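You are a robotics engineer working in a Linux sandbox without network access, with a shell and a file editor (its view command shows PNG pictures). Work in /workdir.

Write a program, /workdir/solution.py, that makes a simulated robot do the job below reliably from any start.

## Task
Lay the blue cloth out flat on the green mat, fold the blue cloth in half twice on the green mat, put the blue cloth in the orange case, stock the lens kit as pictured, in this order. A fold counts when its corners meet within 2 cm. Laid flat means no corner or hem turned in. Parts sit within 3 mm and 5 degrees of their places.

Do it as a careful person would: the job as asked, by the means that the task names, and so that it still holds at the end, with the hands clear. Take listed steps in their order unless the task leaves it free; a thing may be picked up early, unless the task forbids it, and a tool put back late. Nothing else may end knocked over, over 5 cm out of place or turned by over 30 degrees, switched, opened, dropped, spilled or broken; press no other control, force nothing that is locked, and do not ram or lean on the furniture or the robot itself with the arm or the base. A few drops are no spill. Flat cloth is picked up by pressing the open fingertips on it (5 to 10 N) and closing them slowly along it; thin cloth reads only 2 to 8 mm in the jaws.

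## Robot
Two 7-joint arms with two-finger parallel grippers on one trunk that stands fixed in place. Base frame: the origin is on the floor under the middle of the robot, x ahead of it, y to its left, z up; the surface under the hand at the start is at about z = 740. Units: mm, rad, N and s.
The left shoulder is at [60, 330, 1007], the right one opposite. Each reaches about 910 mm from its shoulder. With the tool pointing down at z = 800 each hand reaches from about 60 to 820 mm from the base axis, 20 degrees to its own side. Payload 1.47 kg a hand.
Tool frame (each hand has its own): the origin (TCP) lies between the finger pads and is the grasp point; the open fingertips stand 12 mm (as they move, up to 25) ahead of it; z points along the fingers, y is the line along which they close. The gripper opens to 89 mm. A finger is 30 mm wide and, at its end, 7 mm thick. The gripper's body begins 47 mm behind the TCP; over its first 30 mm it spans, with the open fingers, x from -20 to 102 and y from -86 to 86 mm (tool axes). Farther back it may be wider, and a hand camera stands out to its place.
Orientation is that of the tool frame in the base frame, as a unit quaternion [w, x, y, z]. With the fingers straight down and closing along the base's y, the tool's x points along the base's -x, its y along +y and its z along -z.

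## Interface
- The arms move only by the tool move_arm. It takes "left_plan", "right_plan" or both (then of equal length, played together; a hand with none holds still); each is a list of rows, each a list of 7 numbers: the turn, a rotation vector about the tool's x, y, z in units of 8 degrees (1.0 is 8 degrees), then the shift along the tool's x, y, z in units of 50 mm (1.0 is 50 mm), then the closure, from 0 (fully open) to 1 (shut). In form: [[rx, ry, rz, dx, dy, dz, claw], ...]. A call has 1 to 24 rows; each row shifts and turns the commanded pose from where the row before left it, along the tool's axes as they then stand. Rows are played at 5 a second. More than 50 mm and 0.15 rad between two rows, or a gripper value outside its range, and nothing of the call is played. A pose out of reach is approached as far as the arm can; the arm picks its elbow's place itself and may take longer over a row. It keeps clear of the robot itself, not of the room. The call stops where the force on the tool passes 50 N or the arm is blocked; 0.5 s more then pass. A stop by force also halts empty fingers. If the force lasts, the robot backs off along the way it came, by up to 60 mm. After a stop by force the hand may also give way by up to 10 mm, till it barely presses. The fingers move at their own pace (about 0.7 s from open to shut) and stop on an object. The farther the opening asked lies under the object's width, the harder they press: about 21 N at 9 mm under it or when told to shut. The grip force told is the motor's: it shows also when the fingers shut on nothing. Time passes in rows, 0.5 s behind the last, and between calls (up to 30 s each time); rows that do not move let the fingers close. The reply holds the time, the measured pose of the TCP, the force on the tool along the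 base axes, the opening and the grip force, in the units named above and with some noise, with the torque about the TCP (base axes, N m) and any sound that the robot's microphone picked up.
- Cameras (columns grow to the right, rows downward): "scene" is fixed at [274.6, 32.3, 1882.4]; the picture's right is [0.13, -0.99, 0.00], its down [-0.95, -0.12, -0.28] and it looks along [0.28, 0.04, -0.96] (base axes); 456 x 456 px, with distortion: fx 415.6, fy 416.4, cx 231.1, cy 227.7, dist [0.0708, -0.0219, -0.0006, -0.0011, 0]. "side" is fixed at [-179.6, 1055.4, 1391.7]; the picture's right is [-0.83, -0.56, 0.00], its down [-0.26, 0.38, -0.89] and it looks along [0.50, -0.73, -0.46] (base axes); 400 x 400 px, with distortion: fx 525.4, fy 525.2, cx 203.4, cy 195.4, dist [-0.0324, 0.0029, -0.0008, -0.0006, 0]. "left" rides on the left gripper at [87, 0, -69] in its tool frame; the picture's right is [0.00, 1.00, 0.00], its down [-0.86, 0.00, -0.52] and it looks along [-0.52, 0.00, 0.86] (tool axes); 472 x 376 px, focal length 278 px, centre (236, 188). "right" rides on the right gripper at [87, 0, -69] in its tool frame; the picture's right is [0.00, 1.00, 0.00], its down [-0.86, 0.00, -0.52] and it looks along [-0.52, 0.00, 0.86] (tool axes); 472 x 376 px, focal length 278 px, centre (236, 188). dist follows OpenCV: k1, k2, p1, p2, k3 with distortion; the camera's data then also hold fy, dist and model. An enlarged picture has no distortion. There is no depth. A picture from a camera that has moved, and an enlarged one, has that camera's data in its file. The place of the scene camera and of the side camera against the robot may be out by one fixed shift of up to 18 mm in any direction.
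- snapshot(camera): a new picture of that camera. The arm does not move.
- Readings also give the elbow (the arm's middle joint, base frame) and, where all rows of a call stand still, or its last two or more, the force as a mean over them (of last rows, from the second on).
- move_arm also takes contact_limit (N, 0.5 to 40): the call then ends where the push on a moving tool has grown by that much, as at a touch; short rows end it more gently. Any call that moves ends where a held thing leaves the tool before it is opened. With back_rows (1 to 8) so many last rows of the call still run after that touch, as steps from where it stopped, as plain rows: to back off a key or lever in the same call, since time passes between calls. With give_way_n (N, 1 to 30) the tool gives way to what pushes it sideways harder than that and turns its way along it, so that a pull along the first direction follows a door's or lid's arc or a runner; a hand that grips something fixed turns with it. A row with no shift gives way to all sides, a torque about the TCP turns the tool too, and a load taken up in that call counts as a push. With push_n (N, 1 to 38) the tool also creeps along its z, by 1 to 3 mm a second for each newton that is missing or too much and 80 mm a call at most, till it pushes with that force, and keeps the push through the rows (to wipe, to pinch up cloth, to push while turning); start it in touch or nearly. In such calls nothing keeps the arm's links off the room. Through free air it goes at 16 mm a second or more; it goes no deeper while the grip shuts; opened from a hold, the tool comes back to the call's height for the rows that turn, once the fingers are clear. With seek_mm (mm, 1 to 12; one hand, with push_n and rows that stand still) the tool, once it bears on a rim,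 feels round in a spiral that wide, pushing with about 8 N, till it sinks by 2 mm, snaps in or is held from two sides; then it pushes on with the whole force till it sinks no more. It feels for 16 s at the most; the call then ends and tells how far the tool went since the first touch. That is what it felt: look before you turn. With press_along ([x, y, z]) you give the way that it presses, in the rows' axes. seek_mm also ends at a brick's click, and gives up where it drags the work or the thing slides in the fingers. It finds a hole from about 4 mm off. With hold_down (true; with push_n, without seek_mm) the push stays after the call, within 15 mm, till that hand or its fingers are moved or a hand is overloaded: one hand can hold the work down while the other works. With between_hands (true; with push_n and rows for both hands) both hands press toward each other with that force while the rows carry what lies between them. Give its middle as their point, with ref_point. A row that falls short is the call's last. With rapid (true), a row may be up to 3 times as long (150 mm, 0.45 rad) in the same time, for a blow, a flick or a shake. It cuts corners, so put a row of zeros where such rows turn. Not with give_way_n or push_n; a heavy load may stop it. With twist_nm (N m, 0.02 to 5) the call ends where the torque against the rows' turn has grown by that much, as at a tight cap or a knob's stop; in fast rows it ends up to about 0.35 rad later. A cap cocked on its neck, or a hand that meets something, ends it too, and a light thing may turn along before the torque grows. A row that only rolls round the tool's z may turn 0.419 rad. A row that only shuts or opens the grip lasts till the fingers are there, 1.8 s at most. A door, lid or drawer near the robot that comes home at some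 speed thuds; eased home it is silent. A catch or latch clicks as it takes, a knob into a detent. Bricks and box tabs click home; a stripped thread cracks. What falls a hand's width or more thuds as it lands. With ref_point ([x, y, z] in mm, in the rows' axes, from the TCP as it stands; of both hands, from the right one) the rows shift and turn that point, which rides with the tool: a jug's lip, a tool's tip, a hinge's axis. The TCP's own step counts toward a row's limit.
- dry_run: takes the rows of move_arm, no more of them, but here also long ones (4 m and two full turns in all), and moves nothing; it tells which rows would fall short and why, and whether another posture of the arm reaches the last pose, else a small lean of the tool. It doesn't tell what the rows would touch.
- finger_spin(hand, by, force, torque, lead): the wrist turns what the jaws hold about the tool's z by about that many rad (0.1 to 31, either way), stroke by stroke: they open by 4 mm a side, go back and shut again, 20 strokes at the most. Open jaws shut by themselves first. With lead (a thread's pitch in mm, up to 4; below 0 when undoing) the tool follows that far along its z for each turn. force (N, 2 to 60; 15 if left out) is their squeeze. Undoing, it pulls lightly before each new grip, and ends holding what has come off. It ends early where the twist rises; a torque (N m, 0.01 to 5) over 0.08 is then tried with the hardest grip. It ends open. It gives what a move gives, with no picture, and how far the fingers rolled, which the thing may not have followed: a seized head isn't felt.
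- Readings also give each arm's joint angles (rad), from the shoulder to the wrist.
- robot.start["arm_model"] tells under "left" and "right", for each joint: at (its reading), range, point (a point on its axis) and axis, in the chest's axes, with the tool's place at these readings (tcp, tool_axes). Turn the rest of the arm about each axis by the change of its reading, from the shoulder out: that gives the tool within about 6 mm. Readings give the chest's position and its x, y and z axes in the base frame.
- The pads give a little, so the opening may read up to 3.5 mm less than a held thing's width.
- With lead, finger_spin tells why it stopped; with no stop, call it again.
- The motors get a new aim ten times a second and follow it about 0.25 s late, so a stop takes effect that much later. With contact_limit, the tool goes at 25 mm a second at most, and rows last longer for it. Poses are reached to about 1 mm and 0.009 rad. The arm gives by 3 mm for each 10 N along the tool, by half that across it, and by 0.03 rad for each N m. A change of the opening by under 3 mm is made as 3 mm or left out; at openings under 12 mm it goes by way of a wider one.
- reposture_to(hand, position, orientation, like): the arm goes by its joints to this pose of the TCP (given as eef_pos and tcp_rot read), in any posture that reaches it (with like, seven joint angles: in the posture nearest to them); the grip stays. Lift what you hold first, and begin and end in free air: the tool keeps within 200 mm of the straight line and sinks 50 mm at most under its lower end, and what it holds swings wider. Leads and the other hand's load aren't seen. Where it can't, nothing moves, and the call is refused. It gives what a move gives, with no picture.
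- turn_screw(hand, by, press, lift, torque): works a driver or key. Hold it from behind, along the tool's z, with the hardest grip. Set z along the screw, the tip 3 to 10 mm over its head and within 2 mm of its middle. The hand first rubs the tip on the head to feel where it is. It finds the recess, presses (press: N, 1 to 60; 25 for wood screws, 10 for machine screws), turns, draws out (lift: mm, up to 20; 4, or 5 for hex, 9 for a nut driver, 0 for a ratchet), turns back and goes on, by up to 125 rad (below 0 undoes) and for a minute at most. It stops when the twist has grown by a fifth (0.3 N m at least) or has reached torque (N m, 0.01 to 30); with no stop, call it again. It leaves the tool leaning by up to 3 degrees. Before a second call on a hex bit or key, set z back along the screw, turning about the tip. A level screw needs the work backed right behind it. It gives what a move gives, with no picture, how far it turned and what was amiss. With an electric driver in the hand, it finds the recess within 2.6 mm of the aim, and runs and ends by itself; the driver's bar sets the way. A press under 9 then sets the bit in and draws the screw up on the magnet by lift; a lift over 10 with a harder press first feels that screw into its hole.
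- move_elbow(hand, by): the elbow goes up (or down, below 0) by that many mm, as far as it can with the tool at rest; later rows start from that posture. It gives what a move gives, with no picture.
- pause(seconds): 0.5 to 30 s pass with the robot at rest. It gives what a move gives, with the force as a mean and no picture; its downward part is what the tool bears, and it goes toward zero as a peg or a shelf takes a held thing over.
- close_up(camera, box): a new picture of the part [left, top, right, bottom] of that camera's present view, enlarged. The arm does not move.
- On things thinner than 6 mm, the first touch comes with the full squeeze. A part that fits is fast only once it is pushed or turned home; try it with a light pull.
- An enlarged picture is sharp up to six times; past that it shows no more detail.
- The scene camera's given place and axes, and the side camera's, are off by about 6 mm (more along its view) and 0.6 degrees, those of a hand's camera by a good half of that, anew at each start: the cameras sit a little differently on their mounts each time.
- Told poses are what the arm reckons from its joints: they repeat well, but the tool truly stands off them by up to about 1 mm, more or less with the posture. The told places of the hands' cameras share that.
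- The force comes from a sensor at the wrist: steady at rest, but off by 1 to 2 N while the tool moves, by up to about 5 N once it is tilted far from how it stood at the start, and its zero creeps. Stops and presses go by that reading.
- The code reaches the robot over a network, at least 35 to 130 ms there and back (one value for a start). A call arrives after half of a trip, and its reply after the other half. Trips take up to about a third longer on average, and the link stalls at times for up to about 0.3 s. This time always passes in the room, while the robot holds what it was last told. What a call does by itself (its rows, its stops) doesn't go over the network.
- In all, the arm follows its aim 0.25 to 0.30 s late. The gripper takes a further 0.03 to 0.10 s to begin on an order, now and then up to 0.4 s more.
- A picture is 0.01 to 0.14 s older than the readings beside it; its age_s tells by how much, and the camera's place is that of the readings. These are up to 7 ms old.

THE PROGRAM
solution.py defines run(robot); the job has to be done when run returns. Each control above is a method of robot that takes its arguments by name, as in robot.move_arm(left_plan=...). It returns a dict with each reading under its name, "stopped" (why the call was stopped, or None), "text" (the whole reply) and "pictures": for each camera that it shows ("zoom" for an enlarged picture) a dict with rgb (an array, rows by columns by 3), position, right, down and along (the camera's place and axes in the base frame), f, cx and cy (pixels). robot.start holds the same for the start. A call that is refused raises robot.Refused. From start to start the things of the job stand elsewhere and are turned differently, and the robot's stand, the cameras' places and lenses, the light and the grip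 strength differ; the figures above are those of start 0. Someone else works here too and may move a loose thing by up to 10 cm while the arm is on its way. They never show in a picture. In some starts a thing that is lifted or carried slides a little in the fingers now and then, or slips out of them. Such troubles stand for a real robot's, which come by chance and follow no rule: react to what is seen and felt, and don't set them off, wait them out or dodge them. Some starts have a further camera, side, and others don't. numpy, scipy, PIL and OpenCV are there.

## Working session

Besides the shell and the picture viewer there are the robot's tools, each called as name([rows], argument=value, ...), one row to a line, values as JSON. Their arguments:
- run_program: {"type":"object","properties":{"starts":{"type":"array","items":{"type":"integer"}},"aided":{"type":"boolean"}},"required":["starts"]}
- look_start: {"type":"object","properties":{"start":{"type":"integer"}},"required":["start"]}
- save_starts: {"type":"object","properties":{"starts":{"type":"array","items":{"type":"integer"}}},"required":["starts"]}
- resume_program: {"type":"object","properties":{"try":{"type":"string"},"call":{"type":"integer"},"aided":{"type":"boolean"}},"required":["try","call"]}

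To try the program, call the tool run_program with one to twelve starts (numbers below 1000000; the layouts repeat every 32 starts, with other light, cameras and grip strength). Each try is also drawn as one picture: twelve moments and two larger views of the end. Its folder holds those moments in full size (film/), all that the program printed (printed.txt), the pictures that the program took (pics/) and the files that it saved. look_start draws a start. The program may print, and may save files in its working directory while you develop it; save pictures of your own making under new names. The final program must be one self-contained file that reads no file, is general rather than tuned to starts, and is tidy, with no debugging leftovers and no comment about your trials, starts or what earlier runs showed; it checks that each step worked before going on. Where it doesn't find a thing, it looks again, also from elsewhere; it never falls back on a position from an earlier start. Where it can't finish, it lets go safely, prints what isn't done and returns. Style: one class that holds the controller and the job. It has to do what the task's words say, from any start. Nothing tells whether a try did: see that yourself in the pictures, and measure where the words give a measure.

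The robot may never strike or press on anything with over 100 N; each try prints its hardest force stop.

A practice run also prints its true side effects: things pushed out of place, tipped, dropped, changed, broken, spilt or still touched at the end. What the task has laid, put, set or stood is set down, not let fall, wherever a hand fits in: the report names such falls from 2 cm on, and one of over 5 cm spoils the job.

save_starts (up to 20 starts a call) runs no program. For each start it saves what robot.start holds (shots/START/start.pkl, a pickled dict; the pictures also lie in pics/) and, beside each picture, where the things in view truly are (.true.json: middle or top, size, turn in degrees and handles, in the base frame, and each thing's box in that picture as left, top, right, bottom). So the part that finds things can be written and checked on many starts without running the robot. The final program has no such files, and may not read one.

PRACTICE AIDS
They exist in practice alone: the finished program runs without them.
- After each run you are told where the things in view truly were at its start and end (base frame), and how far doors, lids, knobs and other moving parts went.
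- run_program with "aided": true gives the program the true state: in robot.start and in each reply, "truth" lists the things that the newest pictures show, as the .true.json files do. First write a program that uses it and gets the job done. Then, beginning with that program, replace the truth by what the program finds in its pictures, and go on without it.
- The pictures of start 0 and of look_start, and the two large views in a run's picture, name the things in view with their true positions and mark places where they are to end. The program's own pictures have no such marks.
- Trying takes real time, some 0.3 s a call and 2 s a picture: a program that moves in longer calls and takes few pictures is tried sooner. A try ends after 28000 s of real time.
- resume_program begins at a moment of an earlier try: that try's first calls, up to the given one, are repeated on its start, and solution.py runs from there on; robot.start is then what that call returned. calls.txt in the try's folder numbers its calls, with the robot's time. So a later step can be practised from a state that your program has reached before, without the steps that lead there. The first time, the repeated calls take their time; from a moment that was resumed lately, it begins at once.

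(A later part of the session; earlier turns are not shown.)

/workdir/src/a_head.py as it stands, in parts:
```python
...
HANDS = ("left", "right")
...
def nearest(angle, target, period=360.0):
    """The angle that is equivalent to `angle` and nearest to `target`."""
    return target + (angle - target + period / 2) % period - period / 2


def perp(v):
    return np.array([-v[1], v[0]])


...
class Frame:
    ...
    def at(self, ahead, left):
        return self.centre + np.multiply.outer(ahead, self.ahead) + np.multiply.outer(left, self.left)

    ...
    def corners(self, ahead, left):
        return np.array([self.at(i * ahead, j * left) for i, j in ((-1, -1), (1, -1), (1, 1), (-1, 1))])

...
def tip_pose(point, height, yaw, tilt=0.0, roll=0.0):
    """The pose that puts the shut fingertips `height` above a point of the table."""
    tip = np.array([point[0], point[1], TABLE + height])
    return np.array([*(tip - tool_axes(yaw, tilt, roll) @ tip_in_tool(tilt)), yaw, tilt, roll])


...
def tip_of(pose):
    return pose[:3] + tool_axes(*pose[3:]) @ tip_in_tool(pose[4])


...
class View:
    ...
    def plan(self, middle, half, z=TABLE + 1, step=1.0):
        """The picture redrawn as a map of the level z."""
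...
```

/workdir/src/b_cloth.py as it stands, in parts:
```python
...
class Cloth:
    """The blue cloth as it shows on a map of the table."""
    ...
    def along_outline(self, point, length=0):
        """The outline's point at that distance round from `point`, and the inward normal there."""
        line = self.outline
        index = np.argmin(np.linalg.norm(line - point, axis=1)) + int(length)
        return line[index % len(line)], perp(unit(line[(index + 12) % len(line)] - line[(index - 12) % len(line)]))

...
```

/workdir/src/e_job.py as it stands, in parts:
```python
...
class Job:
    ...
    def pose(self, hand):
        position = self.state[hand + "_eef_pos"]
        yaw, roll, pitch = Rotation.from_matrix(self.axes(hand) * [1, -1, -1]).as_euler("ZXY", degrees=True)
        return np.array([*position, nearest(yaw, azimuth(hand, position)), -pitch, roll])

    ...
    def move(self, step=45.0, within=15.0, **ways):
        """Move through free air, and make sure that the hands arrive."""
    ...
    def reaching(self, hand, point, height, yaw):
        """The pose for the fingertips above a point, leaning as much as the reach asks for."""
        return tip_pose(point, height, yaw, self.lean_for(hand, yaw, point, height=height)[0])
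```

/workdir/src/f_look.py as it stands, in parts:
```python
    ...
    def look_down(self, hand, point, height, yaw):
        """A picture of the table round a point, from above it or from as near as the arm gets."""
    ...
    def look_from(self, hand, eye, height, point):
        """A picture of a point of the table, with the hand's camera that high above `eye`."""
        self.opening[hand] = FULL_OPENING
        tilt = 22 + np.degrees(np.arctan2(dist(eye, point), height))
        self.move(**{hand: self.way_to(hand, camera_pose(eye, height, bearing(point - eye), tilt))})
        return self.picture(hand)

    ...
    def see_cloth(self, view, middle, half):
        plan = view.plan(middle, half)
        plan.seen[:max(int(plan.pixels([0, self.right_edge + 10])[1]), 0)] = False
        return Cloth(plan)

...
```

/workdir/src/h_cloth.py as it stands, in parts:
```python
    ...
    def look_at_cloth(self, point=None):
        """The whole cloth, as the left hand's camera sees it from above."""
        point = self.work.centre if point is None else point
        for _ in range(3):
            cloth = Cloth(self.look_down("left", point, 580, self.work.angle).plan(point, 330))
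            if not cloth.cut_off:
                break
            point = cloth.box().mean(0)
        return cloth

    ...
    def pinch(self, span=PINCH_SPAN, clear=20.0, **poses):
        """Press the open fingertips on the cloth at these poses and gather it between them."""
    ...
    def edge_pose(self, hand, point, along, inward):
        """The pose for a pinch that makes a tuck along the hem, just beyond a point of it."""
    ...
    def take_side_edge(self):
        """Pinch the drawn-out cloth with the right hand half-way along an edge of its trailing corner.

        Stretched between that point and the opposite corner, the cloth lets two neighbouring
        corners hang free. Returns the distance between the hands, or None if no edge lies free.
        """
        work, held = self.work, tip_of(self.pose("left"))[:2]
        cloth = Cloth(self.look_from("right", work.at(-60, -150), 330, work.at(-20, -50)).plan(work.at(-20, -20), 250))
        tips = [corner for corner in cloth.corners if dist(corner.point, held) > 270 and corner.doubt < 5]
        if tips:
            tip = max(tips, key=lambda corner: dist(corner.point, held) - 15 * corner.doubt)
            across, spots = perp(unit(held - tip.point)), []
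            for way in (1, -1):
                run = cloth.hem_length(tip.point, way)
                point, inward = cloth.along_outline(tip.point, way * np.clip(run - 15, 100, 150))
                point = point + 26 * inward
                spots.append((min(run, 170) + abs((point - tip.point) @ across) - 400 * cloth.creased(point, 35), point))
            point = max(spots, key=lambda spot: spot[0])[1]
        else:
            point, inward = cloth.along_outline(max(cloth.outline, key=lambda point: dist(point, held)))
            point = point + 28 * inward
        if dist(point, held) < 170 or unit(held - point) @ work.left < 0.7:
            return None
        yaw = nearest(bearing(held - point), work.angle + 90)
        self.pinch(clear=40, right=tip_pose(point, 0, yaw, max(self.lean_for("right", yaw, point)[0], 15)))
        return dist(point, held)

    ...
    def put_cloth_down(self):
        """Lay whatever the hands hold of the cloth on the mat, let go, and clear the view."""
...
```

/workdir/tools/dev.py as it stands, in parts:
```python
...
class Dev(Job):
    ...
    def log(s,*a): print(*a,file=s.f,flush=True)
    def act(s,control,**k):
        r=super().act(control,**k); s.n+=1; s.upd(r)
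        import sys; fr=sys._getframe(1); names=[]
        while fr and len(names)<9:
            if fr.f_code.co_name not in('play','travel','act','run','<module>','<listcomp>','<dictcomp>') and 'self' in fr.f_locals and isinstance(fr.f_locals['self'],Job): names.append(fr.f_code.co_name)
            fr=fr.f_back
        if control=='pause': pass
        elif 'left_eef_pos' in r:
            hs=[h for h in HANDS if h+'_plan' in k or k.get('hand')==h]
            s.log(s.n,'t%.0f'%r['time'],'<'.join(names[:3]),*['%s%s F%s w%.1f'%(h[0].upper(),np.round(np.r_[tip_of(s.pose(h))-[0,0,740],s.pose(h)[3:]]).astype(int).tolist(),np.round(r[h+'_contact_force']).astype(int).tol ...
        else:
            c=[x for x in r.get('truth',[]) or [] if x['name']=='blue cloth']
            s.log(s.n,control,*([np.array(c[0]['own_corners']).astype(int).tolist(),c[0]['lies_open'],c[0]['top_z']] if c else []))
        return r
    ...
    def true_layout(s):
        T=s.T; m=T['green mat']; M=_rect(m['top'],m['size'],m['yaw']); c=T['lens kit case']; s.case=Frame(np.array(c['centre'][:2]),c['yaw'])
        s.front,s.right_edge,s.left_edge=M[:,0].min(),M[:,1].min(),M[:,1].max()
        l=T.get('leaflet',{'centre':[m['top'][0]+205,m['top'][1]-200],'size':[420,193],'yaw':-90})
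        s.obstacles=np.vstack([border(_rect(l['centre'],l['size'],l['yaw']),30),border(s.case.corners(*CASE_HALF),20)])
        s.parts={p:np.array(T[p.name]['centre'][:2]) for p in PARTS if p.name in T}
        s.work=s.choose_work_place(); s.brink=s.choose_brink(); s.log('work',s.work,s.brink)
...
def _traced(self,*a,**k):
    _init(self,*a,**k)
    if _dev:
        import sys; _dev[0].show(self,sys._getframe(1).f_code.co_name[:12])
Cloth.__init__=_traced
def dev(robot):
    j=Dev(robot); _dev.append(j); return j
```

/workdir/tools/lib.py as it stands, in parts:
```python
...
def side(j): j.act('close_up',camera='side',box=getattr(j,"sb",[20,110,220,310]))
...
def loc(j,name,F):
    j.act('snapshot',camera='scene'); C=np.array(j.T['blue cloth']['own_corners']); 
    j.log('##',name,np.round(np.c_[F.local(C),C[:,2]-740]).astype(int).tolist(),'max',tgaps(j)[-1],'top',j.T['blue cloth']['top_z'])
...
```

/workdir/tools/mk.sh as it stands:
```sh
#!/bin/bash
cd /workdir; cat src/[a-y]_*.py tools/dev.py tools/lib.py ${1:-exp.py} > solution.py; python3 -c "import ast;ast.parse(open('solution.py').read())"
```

View /workdir/view/a.png

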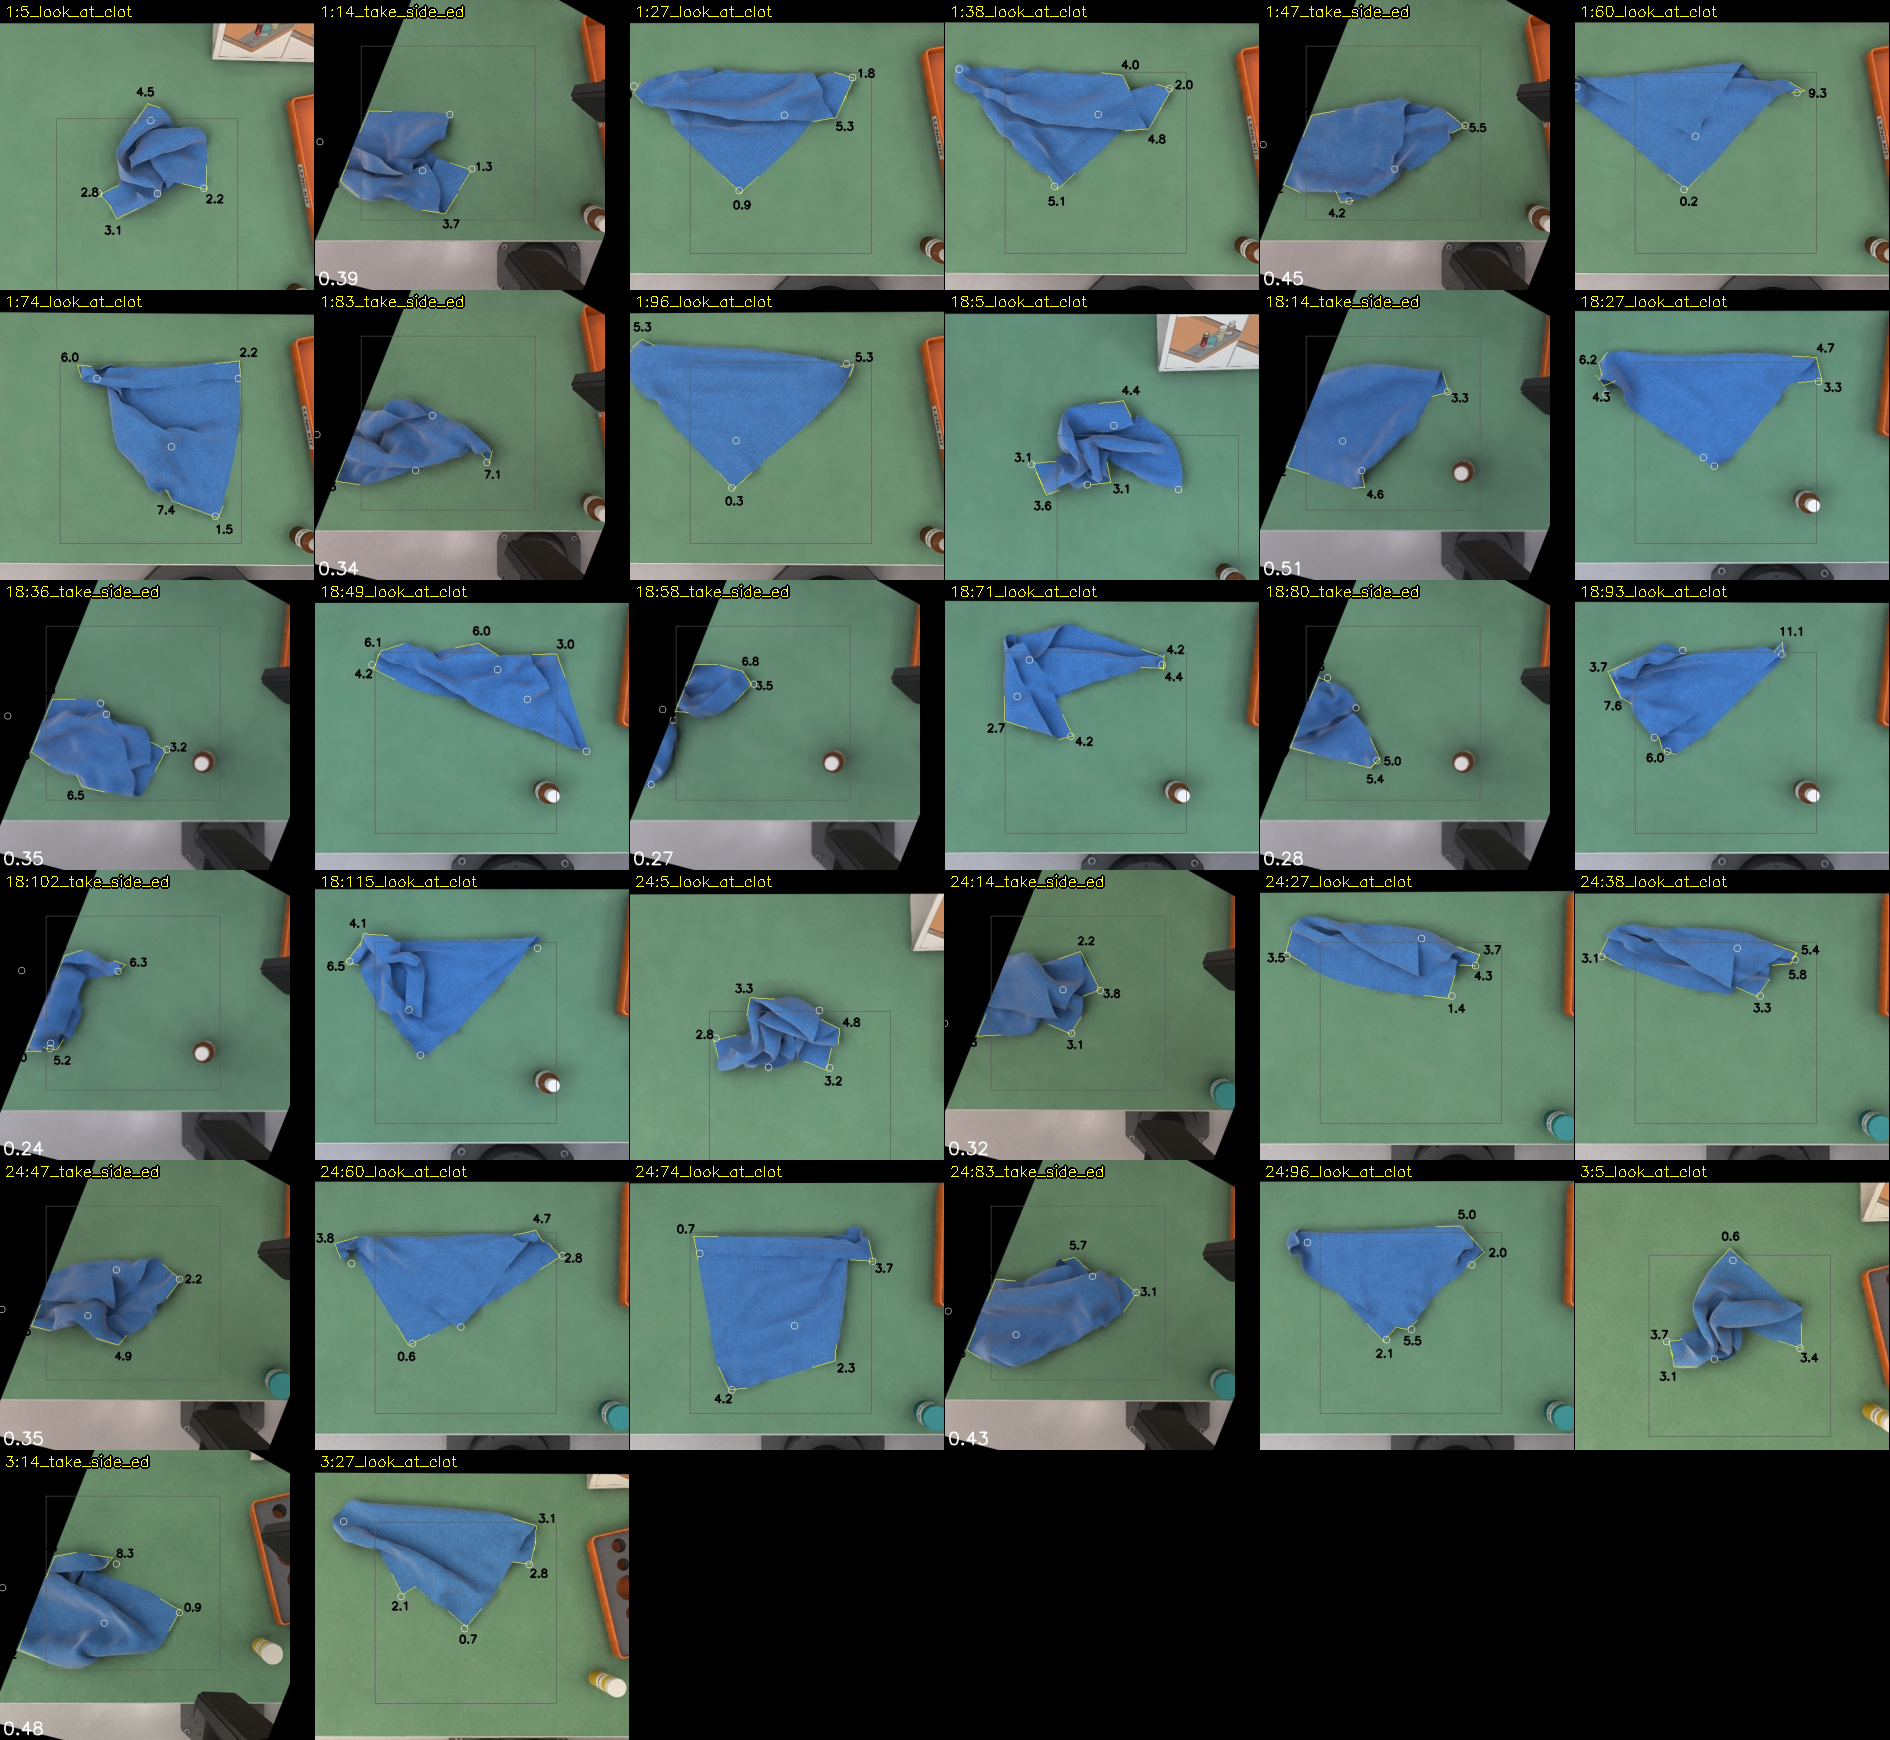

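```bash
cd /workdir && python3 - <<'P'
h=open('src/h_cloth.py').read()
h=h.replace('cloth = Cloth(self.look_down("left", point, 580, self.work.angle).plan(point, 330))','cloth = self.see_cloth(self.look_down("left", point, 580, self.work.angle), point, 330)')
h=h.replace('cloth = Cloth(self.look_from("right", work.at(-60, -150), 330, work.at(-20, -50)).plan(work.at(-20, -20), 250))','cloth = self.see_cloth(self.look_from("right", work.at(-60, -150), 330, work.at(-20, -50)), work.at(-20, -20), 250)')
open('src/h_cloth.py','w').write(h)
d=open('tools/dev.py').read()
d=d.replace("            if fr.f_code.co_name not in(","            if fr.f_code.co_name not in('<lambda>',")
d=d.replace("sys._getframe(1).f_code.co_name[:12]","sys._getframe(2).f_code.co_name[:12]")
d+='''def resumed(robot):
    j=dev(robot); j.cameras={h:(np.zeros(6),np.array([92.,120,95])) for h in HANDS}; j.act('snapshot',camera='scene'); j.true_layout(); return j
'''
open('tools/dev.py','w').write(d)
P
sed -n 58,76p runs/018_start24/log.txt | cut -c1-200; ls runs/018_start24/pics | head -5
cat > exp.py <<'E'
def run(robot):
    j=resumed(robot); out=[]
    try:
        cloth=j.look_at_cloth(); c=cloth.corners[0]; W=j.work
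        way=1; along,inward=c.edges
        p,n=cloth.along_outline(c.point,190)
        poses={'left':j.edge_pose('left',c.point,along,inward),'right':j.edge_pose('right',p,perp(n),n)}
        for h in poses: poses[h][3]=nearest(poses[h][3],60,180)
        poses['right']=tip_pose(tip_of(poses['right']),0,poses['right'][3]+0,0)
        j.log(poses)
        j.pinch(left=poses['left']); loc(j,'pinched',W); j.sb=[60,60,340,340]
        P=tip_of(j.pose('left'))[:2]; y=j.pose('left')[3]
        j.move(step=20,left=[tip_pose(P+[40,0],120,y),tip_pose(P+[130,0],200,y)]); side(j); loc(j,'up',W)
        j.move(step=20,left=[j.reaching('left',P+[230,0],190,y),j.reaching('left',P+[310,0],120,y),j.reaching('left',P+[360,0],25,y)]); side(j); loc(j,'over',W)
        j.put_cloth_down(); cloth=j.look_at_cloth(W.at(100,0))
    except Exception as e:
        import traceback; j.log(traceback.format_exc()); out.append(repr(e))
    print(out,'%.0f'%(_time.time()-j.t0))
E
tools/mk.sh
```

```text
57 t155 move<put_cloth_down<lay_away L[615, 359, 129, 90, 0, 0] F[0, 0, 0] w88.8 R[615, 71, 131, 90, 15, 0] F[0, 0, 0] w88.8 
58 t158 move<park<put_cloth_down R[379, -330, 294, 20, 0, 0] F[0, 0, 0] w88.8 
59 t162 move<look_down<look_at_cloth L[427, 159, 460, 0, 19, 0] F[0, 0, 0] w88.8 
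60 close_up [[588, 349, 761], [483, 168, 749], [601, 0, 748], [456, 248, 743]] 0.45 770.0
61 t168 move<touch_down<pinch L[489, 256, 20, 116, 0, 0] F[0, 0, 0] w50.0 R[615, 43, 22, 124, 0, 0] F[0, 0, 0] w49.5 
62 t170 feel<touch_down<pinch R[615, 40, 1, 124, 0, 0] F[0, 0, 1] w49.5 stopped in row 4 (right hand): the force on the tool changed by as much as was asked; the commanded 
63 t172 feel<touch_down<pinch L[491, 256, -1, 116, 0, 0] F[-1, 0, 1] w50.0 stopped in row 4 (left hand): the force on the tool changed by as much as was asked; the commanded p
64 t182 pinch<open_cloth L[490, 255, 1, 116, 0, 0] F[-2, -1, 8] w4.5 R[617, 41, 2, 124, 0, 0] F[-1, 0, 8] w3.2 
65 t184 move<pinch<open_cloth L[490, 256, 21, 116, 0, 0] F[0, 0, 0] w2.0 R[615, 40, 19, 124, 0, 0] F[0, 0, 0] w3.2 
66 t188 move<carry<hang L[244, 249, 299, 90, 0, 0] F[0, 0, 0] w2.0 R[246, 29, 301, 90, 0, 0] F[0, 0, 0] w3.2 
67 t191 feel<hang<lay_away L[245, 292, 299, 90, 0, 0] F[0, -1, 0] w2.0 stopped in row 6 (left hand): the force on the tool changed by as much as was asked; the commanded p
68 t196 move<carry<lay_away L[616, 287, 10, 90, 0, 0] F[0, 0, 0] w2.0 R[615, 27, 10, 90, 0, 0] F[-1, 1, 2] w3.2 
69 t197 set_jaws<let_go<put_cloth_down L[616, 287, 10, 90, 0, 0] F[0, 0, 0] w65.2 R[615, 28, 9, 90, 0, 0] F[0, 0, 0] w64.5 
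70 t199 move<let_go<put_cloth_down L[615, 287, 131, 90, 0, 0] F[0, 0, 0] w65.2 R[614, 28, 130, 90, 0, 0] F[0, 0, 0] w64.5 
71 t200 move<put_cloth_down<lay_away L[615, 287, 131, 90, 0, 0] F[0, 0, 0] w88.8 R[615, 27, 130, 90, 0, 0] F[0, 0, 0] w88.5 
72 t203 move<park<put_cloth_down R[380, -330, 295, 20, 0, 0] F[0, 0, 0] w88.5 
73 t207 move<look_down<look_at_cloth L[428, 160, 459, 0, 19, 0] F[0, 0, 0] w88.8 
74 close_up [[379, 241, 744], [485, 137, 741], [592, 8, 752], [605, 294, 744]] 0.62 767.0
75 t211 move<touch_down<pinch L[615, 281, 60, -40, 0, 0] F[0, 0, 0] w50.0 
000_left.json
000_left.png
000_right.json
000_right.png
000_scene.json
```

```bash
cd /workdir && ls && wc -l src/*.py tools/*.py && cat exp.py && cat tools/mk.sh && cat tools/dev.py && cat tools/lib.py
```

```text
exp.py
pics
runs
shots
solution.py
src
start0
tools
view
   281 src/a_head.py
   137 src/b_cloth.py
   126 src/c_kit.py
   133 src/e_job.py
   137 src/f_look.py
   170 src/g_parts.py
   246 src/h_cloth.py
   111 tools/base.py
    11 tools/data.py
    69 tools/dev.py
    44 tools/exp_book_edge.py
    37 tools/exp_collect.py
    27 tools/exp_drop.py
    21 tools/exp_edgegrab.py
    17 tools/exp_fold1_edge.py
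    15 tools/exp_fold1_over.py
    23 tools/exp_fold2_drape.py
    20 tools/exp_kit.py
    28 tools/exp_tab.py
    20 tools/kin.py
    27 tools/layouts.py
    52 tools/lib.py
    19 tools/mont.py
    53 tools/t_bundle.py
     8 tools/t_c.py
     8 tools/t_case.py
    33 tools/t_col.py
    27 tools/t_finger.py
    22 tools/t_hole.py
    16 tools/t_kit.py
    25 tools/t_plan.py
    10 tools/t_work.py
    17 tools/vis.py
  1990 total
def run(robot):
    j=resumed(robot); out=[]
    try:
        cloth=j.look_at_cloth(); c=cloth.corners[0]; W=j.work
        way=1; along,inward=c.edges
        p,n=cloth.along_outline(c.point,190)
        poses={'left':j.edge_pose('left',c.point,along,inward),'right':j.edge_pose('right',p,perp(n),n)}
        for h in poses: poses[h][3]=nearest(poses[h][3],60,180)
        poses['right']=tip_pose(tip_of(poses['right']),0,poses['right'][3]+0,0)
        j.log(poses)
        j.pinch(left=poses['left']); loc(j,'pinched',W); j.sb=[60,60,340,340]
        P=tip_of(j.pose('left'))[:2]; y=j.pose('left')[3]
        j.move(step=20,left=[tip_pose(P+[40,0],120,y),tip_pose(P+[130,0],200,y)]); side(j); loc(j,'up',W)
        j.move(step=20,left=[j.reaching('left',P+[230,0],190,y),j.reaching('left',P+[310,0],120,y),j.reaching('left',P+[360,0],25,y)]); side(j); loc(j,'over',W)
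        j.put_cloth_down(); cloth=j.look_at_cloth(W.at(100,0))
    except Exception as e:
        import traceback; j.log(traceback.format_exc()); out.append(repr(e))
    print(out,'%.0f'%(_time.time()-j.t0))
#!/bin/bash
cd /workdir; cat src/[a-y]_*.py tools/dev.py tools/lib.py ${1:-exp.py} > solution.py; python3 -c "import ast;ast.parse(open('solution.py').read())"


# ---- development harness
import time as _time
np.set_printoptions(precision=1,suppress=True,linewidth=220)
def _rect(c,size,yaw): return Frame(np.array(c[:2],float),yaw).corners(size[0]/2,size[1]/2)
class Dev(Job):
    def __init__(s,robot):
        super().__init__(robot); s.f=open('log.txt','w'); s.T={}; s.n=0; s.shots=0; s.t0=_time.time(); s.upd(robot.start)
        if 'left_eef_pos' not in s.state: s.act('pause',seconds=.5)
        for h in HANDS:
            if s.width(h)<12: s.opening[h]=0
            elif s.width(h)<85: s.opening[h]=s.width(h)
    def upd(s,r):
        for x in r.get('truth',[]) or []: s.T[x['name']]=x
    def log(s,*a): print(*a,file=s.f,flush=True)
    def act(s,control,**k):
        r=super().act(control,**k); s.n+=1; s.upd(r)
        import sys; fr=sys._getframe(1); names=[]
        while fr and len(names)<9:
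            if fr.f_code.co_name not in('<lambda>','play','travel','act','run','<module>','<listcomp>','<dictcomp>') and 'self' in fr.f_locals and isinstance(fr.f_locals['self'],Job): names.append(fr.f_code.co_name)
            fr=fr.f_back
        if control=='pause': pass
        elif 'left_eef_pos' in r:
            hs=[h for h in HANDS if h+'_plan' in k or k.get('hand')==h]
            s.log(s.n,'t%.0f'%r['time'],'<'.join(names[:3]),*['%s%s F%s w%.1f'%(h[0].upper(),np.round(np.r_[tip_of(s.pose(h))-[0,0,740],s.pose(h)[3:]]).astype(int).tolist(),np.round(r[h+'_contact_force']).astype(int).tolist(),r[h+'_width']) for h in hs],(r['stopped'] or '')[:100])
        else:
            c=[x for x in r.get('truth',[]) or [] if x['name']=='blue cloth']
            s.log(s.n,control,*([np.array(c[0]['own_corners']).astype(int).tolist(),c[0]['lies_open'],c[0]['top_z']] if c else []))
        return r
    def sink(s,part,yaw,tilt):
        t=s.T[part.name]; g=s.pose('right')[:3]+13*s.axes('right')[:,2]; c=s.T['lens kit case']; F=Frame(g[:2],yaw)
        s.log('## inhand',part.name,F.local(t['centre']),'z %.1f'%(t['foot_top_z'][0]+part.grip_height-g[2]),'tilt',t['tilt'],'hole err',F.local(s.hole(part))-F.local(Frame(np.array(c['centre'][:2]),c['yaw']).at(HOLE_ROW,part.hole)))
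        n=s.n
        try: super().sink(part,yaw,tilt)
        finally: s.taps.append((s.n-n)//2); s.log('## taps',(s.n-n)//2)
    taps=[]
    def save(s,name,im): s.shots+=1; cv2.imwrite('v%02d_%d_%s.jpg'%(s.shots,s.n,name),im)
    def show(s,cl,name):
        im=cl.plan.rgb[:,:,::-1].copy(); im=np.clip(im*(150/max(np.percentile(im,90),1)),0,255).astype(np.uint8)
        P=lambda p:tuple(int(round(v)) for v in cl.plan.pixels(p))
        if 'blue cloth' in s.T:
            for t in s.T['blue cloth']['own_corners']: cv2.circle(im,P(t),6,(255,255,255),1)
        if s.work: cv2.polylines(im,[np.array([P(p) for p in s.work.corners(150,150)])],True,(90,90,90),1)
        for c in cl.corners[:4]:
            for e,L in zip(c.edges,c.lengths): cv2.line(im,P(c.point),P(c.point+e*min(L,40)),(0,255,255),1)
        H,W=im.shape[:2]; im=np.ascontiguousarray(im.transpose(1,0,2)[::-1,::-1])
        for c in cl.corners[:4]:
            x,y=P(c.point-c.inward*20); cv2.putText(im,'%.1f'%c.doubt,(H-y-14,W-x+5),cv2.FONT_HERSHEY_SIMPLEX,.6,(0,0,0),2)
        if 'blue cloth' in s.T: cv2.putText(im,'%.2f'%s.T['blue cloth']['lies_open'],(5,W-10),cv2.FONT_HERSHEY_SIMPLEX,1,(255,255,255),2)
        s.save(name,im)
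    def true_layout(s):
        T=s.T; m=T['green mat']; M=_rect(m['top'],m['size'],m['yaw']); c=T['lens kit case']; s.case=Frame(np.array(c['centre'][:2]),c['yaw'])
        s.front,s.right_edge,s.left_edge=M[:,0].min(),M[:,1].min(),M[:,1].max()
        l=T.get('leaflet',{'centre':[m['top'][0]+205,m['top'][1]-200],'size':[420,193],'yaw':-90})
        s.obstacles=np.vstack([border(_rect(l['centre'],l['size'],l['yaw']),30),border(s.case.corners(*CASE_HALF),20)])
        s.parts={p:np.array(T[p.name]['centre'][:2]) for p in PARTS if p.name in T}
        s.work=s.choose_work_place(); s.brink=s.choose_brink(); s.log('work',s.work,s.brink)
_dev=[]
_init=Cloth.__init__
def _traced(self,*a,**k):
    _init(self,*a,**k)
    if _dev:
        import sys; _dev[0].show(self,sys._getframe(2).f_code.co_name[:12])
Cloth.__init__=_traced
def dev(robot):
    j=Dev(robot); _dev.append(j); return j
def resumed(robot):
    j=dev(robot); j.cameras={h:(np.zeros(6),np.array([92.,120,95])) for h in HANDS}; j.act('snapshot',camera='scene'); j.true_layout(); return j
def tgaps(j):
    C=np.array(j.T['blue cloth']['own_corners']); return sorted(int(np.linalg.norm(C[a]-C[b])) for a in range(4) for b in range(a))
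def sides(cl): b=cl.box(); return np.round([dist(b[0],b[1]),dist(b[1],b[2])]).tolist()
def edge_pinch(j,inward,grips,depth=34,out=10,roll=4,push=7):
    span=depth+out; P={}
    for h,(edge,yaw,tilt) in grips.items():
        j.opening[h]=span
        P[h]=tip_pose(edge+inward*(depth-out)/2,0,yaw,tilt,np.sign(heading(yaw+90)@inward)*roll)
    j.touch_down(25,P)
    j.play({h:[j.row(h)]*2 for h in P},push_n=push)
    rows={h:[] for h in P}; n=10
    for o in np.linspace(span,0,n+1)[1:]:
        for h in P: j.opening[h]=o; rows[h].append(j.row(h,shift=j.axes(h).T@[*(inward*.5*span/n),0]))
    j.play({h:rows[h]+[j.row(h)]*3 for h in P},push_n=push)
SG={'left':1,'right':-1}
def book(F,beta,H,lean,arm=75,tilt=-10):
    """F.centre: middle between the grips"""
    return {h:tip_pose(F.at(0,SG[h]*arm*np.sin(np.radians(beta))),H[h] if isinstance(H,dict) else H,F.angle+SG[h]*beta,tilt,-SG[h]*lean[h]) for h in HANDS}
def go(j,L,step): j.move(step=step,**{h:[p[h] for p in L] for h in HANDS}); j.check_hold(*HANDS)
def side(j): j.act('close_up',camera='side',box=getattr(j,"sb",[20,110,220,310]))
def note(j,name,F=None):
    j.act('snapshot',camera='scene'); C=np.array(j.T['blue cloth']['own_corners']); 
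    j.log('##',name,np.round(C-[*C.mean(0)[:2],740]).astype(int).tolist(),'mean',C.mean(0)[:2].round(),'max',tgaps(j)[-1],'top',j.T['blue cloth']['top_z'])
def inline(S,phi,H,roll,A,tilt,gap=0):
    """S.centre spine; left half along S.left; right half swung by phi (0 open, 180 shut) through the near side"""
    d=S.angle-90-phi
    pr=S.centre+A['right']*heading(d)-gap*S.ahead
    k=np.cos(np.radians(phi))
    return {'left':tip_pose(S.at(0,A['left']),H,S.angle+90,tilt['left'],roll),
            'right':tip_pose(pr,H,S.angle+90-phi,tilt['right']*(1 if phi>90 else 0)*(-k),roll*k)}
def loc(j,name,F):
    j.act('snapshot',camera='scene'); C=np.array(j.T['blue cloth']['own_corners']); 
    j.log('##',name,np.round(np.c_[F.local(C),C[:,2]-740]).astype(int).tolist(),'max',tgaps(j)[-1],'top',j.T['blue cloth']['top_z'])
def jaw(G,h,a,hh,w,r,side,fing=1,tilt=-10):
    """pose with the toe of the inner (fing=1), outer (-1) finger or the middle (0) at (a,hh)"""
    c=np.array([np.cos(np.radians(r)),np.sin(np.radians(r))])*w/2*fing
    return tip_pose(G.at(a-c[0],side),hh-c[1],G.angle+SG[h]*90,tilt,-SG[h]*r)
def glide(j,keys,n,**opt):
    """keys: list of (opening,{hand:pose}); n rows between the keys"""
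    hs=list(keys[0][1]); last={h:(j.pose(h)[:3],j.axes(h)) for h in hs}; rows={h:[] for h in hs}
    for w,P in keys:
        for h in hs:
            j.opening[h]=w; (p,ax),new=last[h],tool_axes(*P[h][3:])
            rows[h].append(j.row(h,Rotation.from_matrix(ax.T@new).as_rotvec(),ax.T@(P[h][:3]-p))); last[h]=P[h][:3],new
    return j.play({h:rows[h]+[j.row(h)]*n for h in hs},**opt)
def dry(j,**ways):
    rec=[]; old=j.play; j.play=lambda rows,**o: rec.append(rows)
    j.travel({h:np.atleast_2d(w) for h,w in ways.items()},1000); j.play=old
    rows=rec[0]
    def pack(h):
        return rows[h]
    return j.robot.dry_run(**{h+'_plan':rows[h][:24] for h in rows}),len(next(iter(rows.values())))
```

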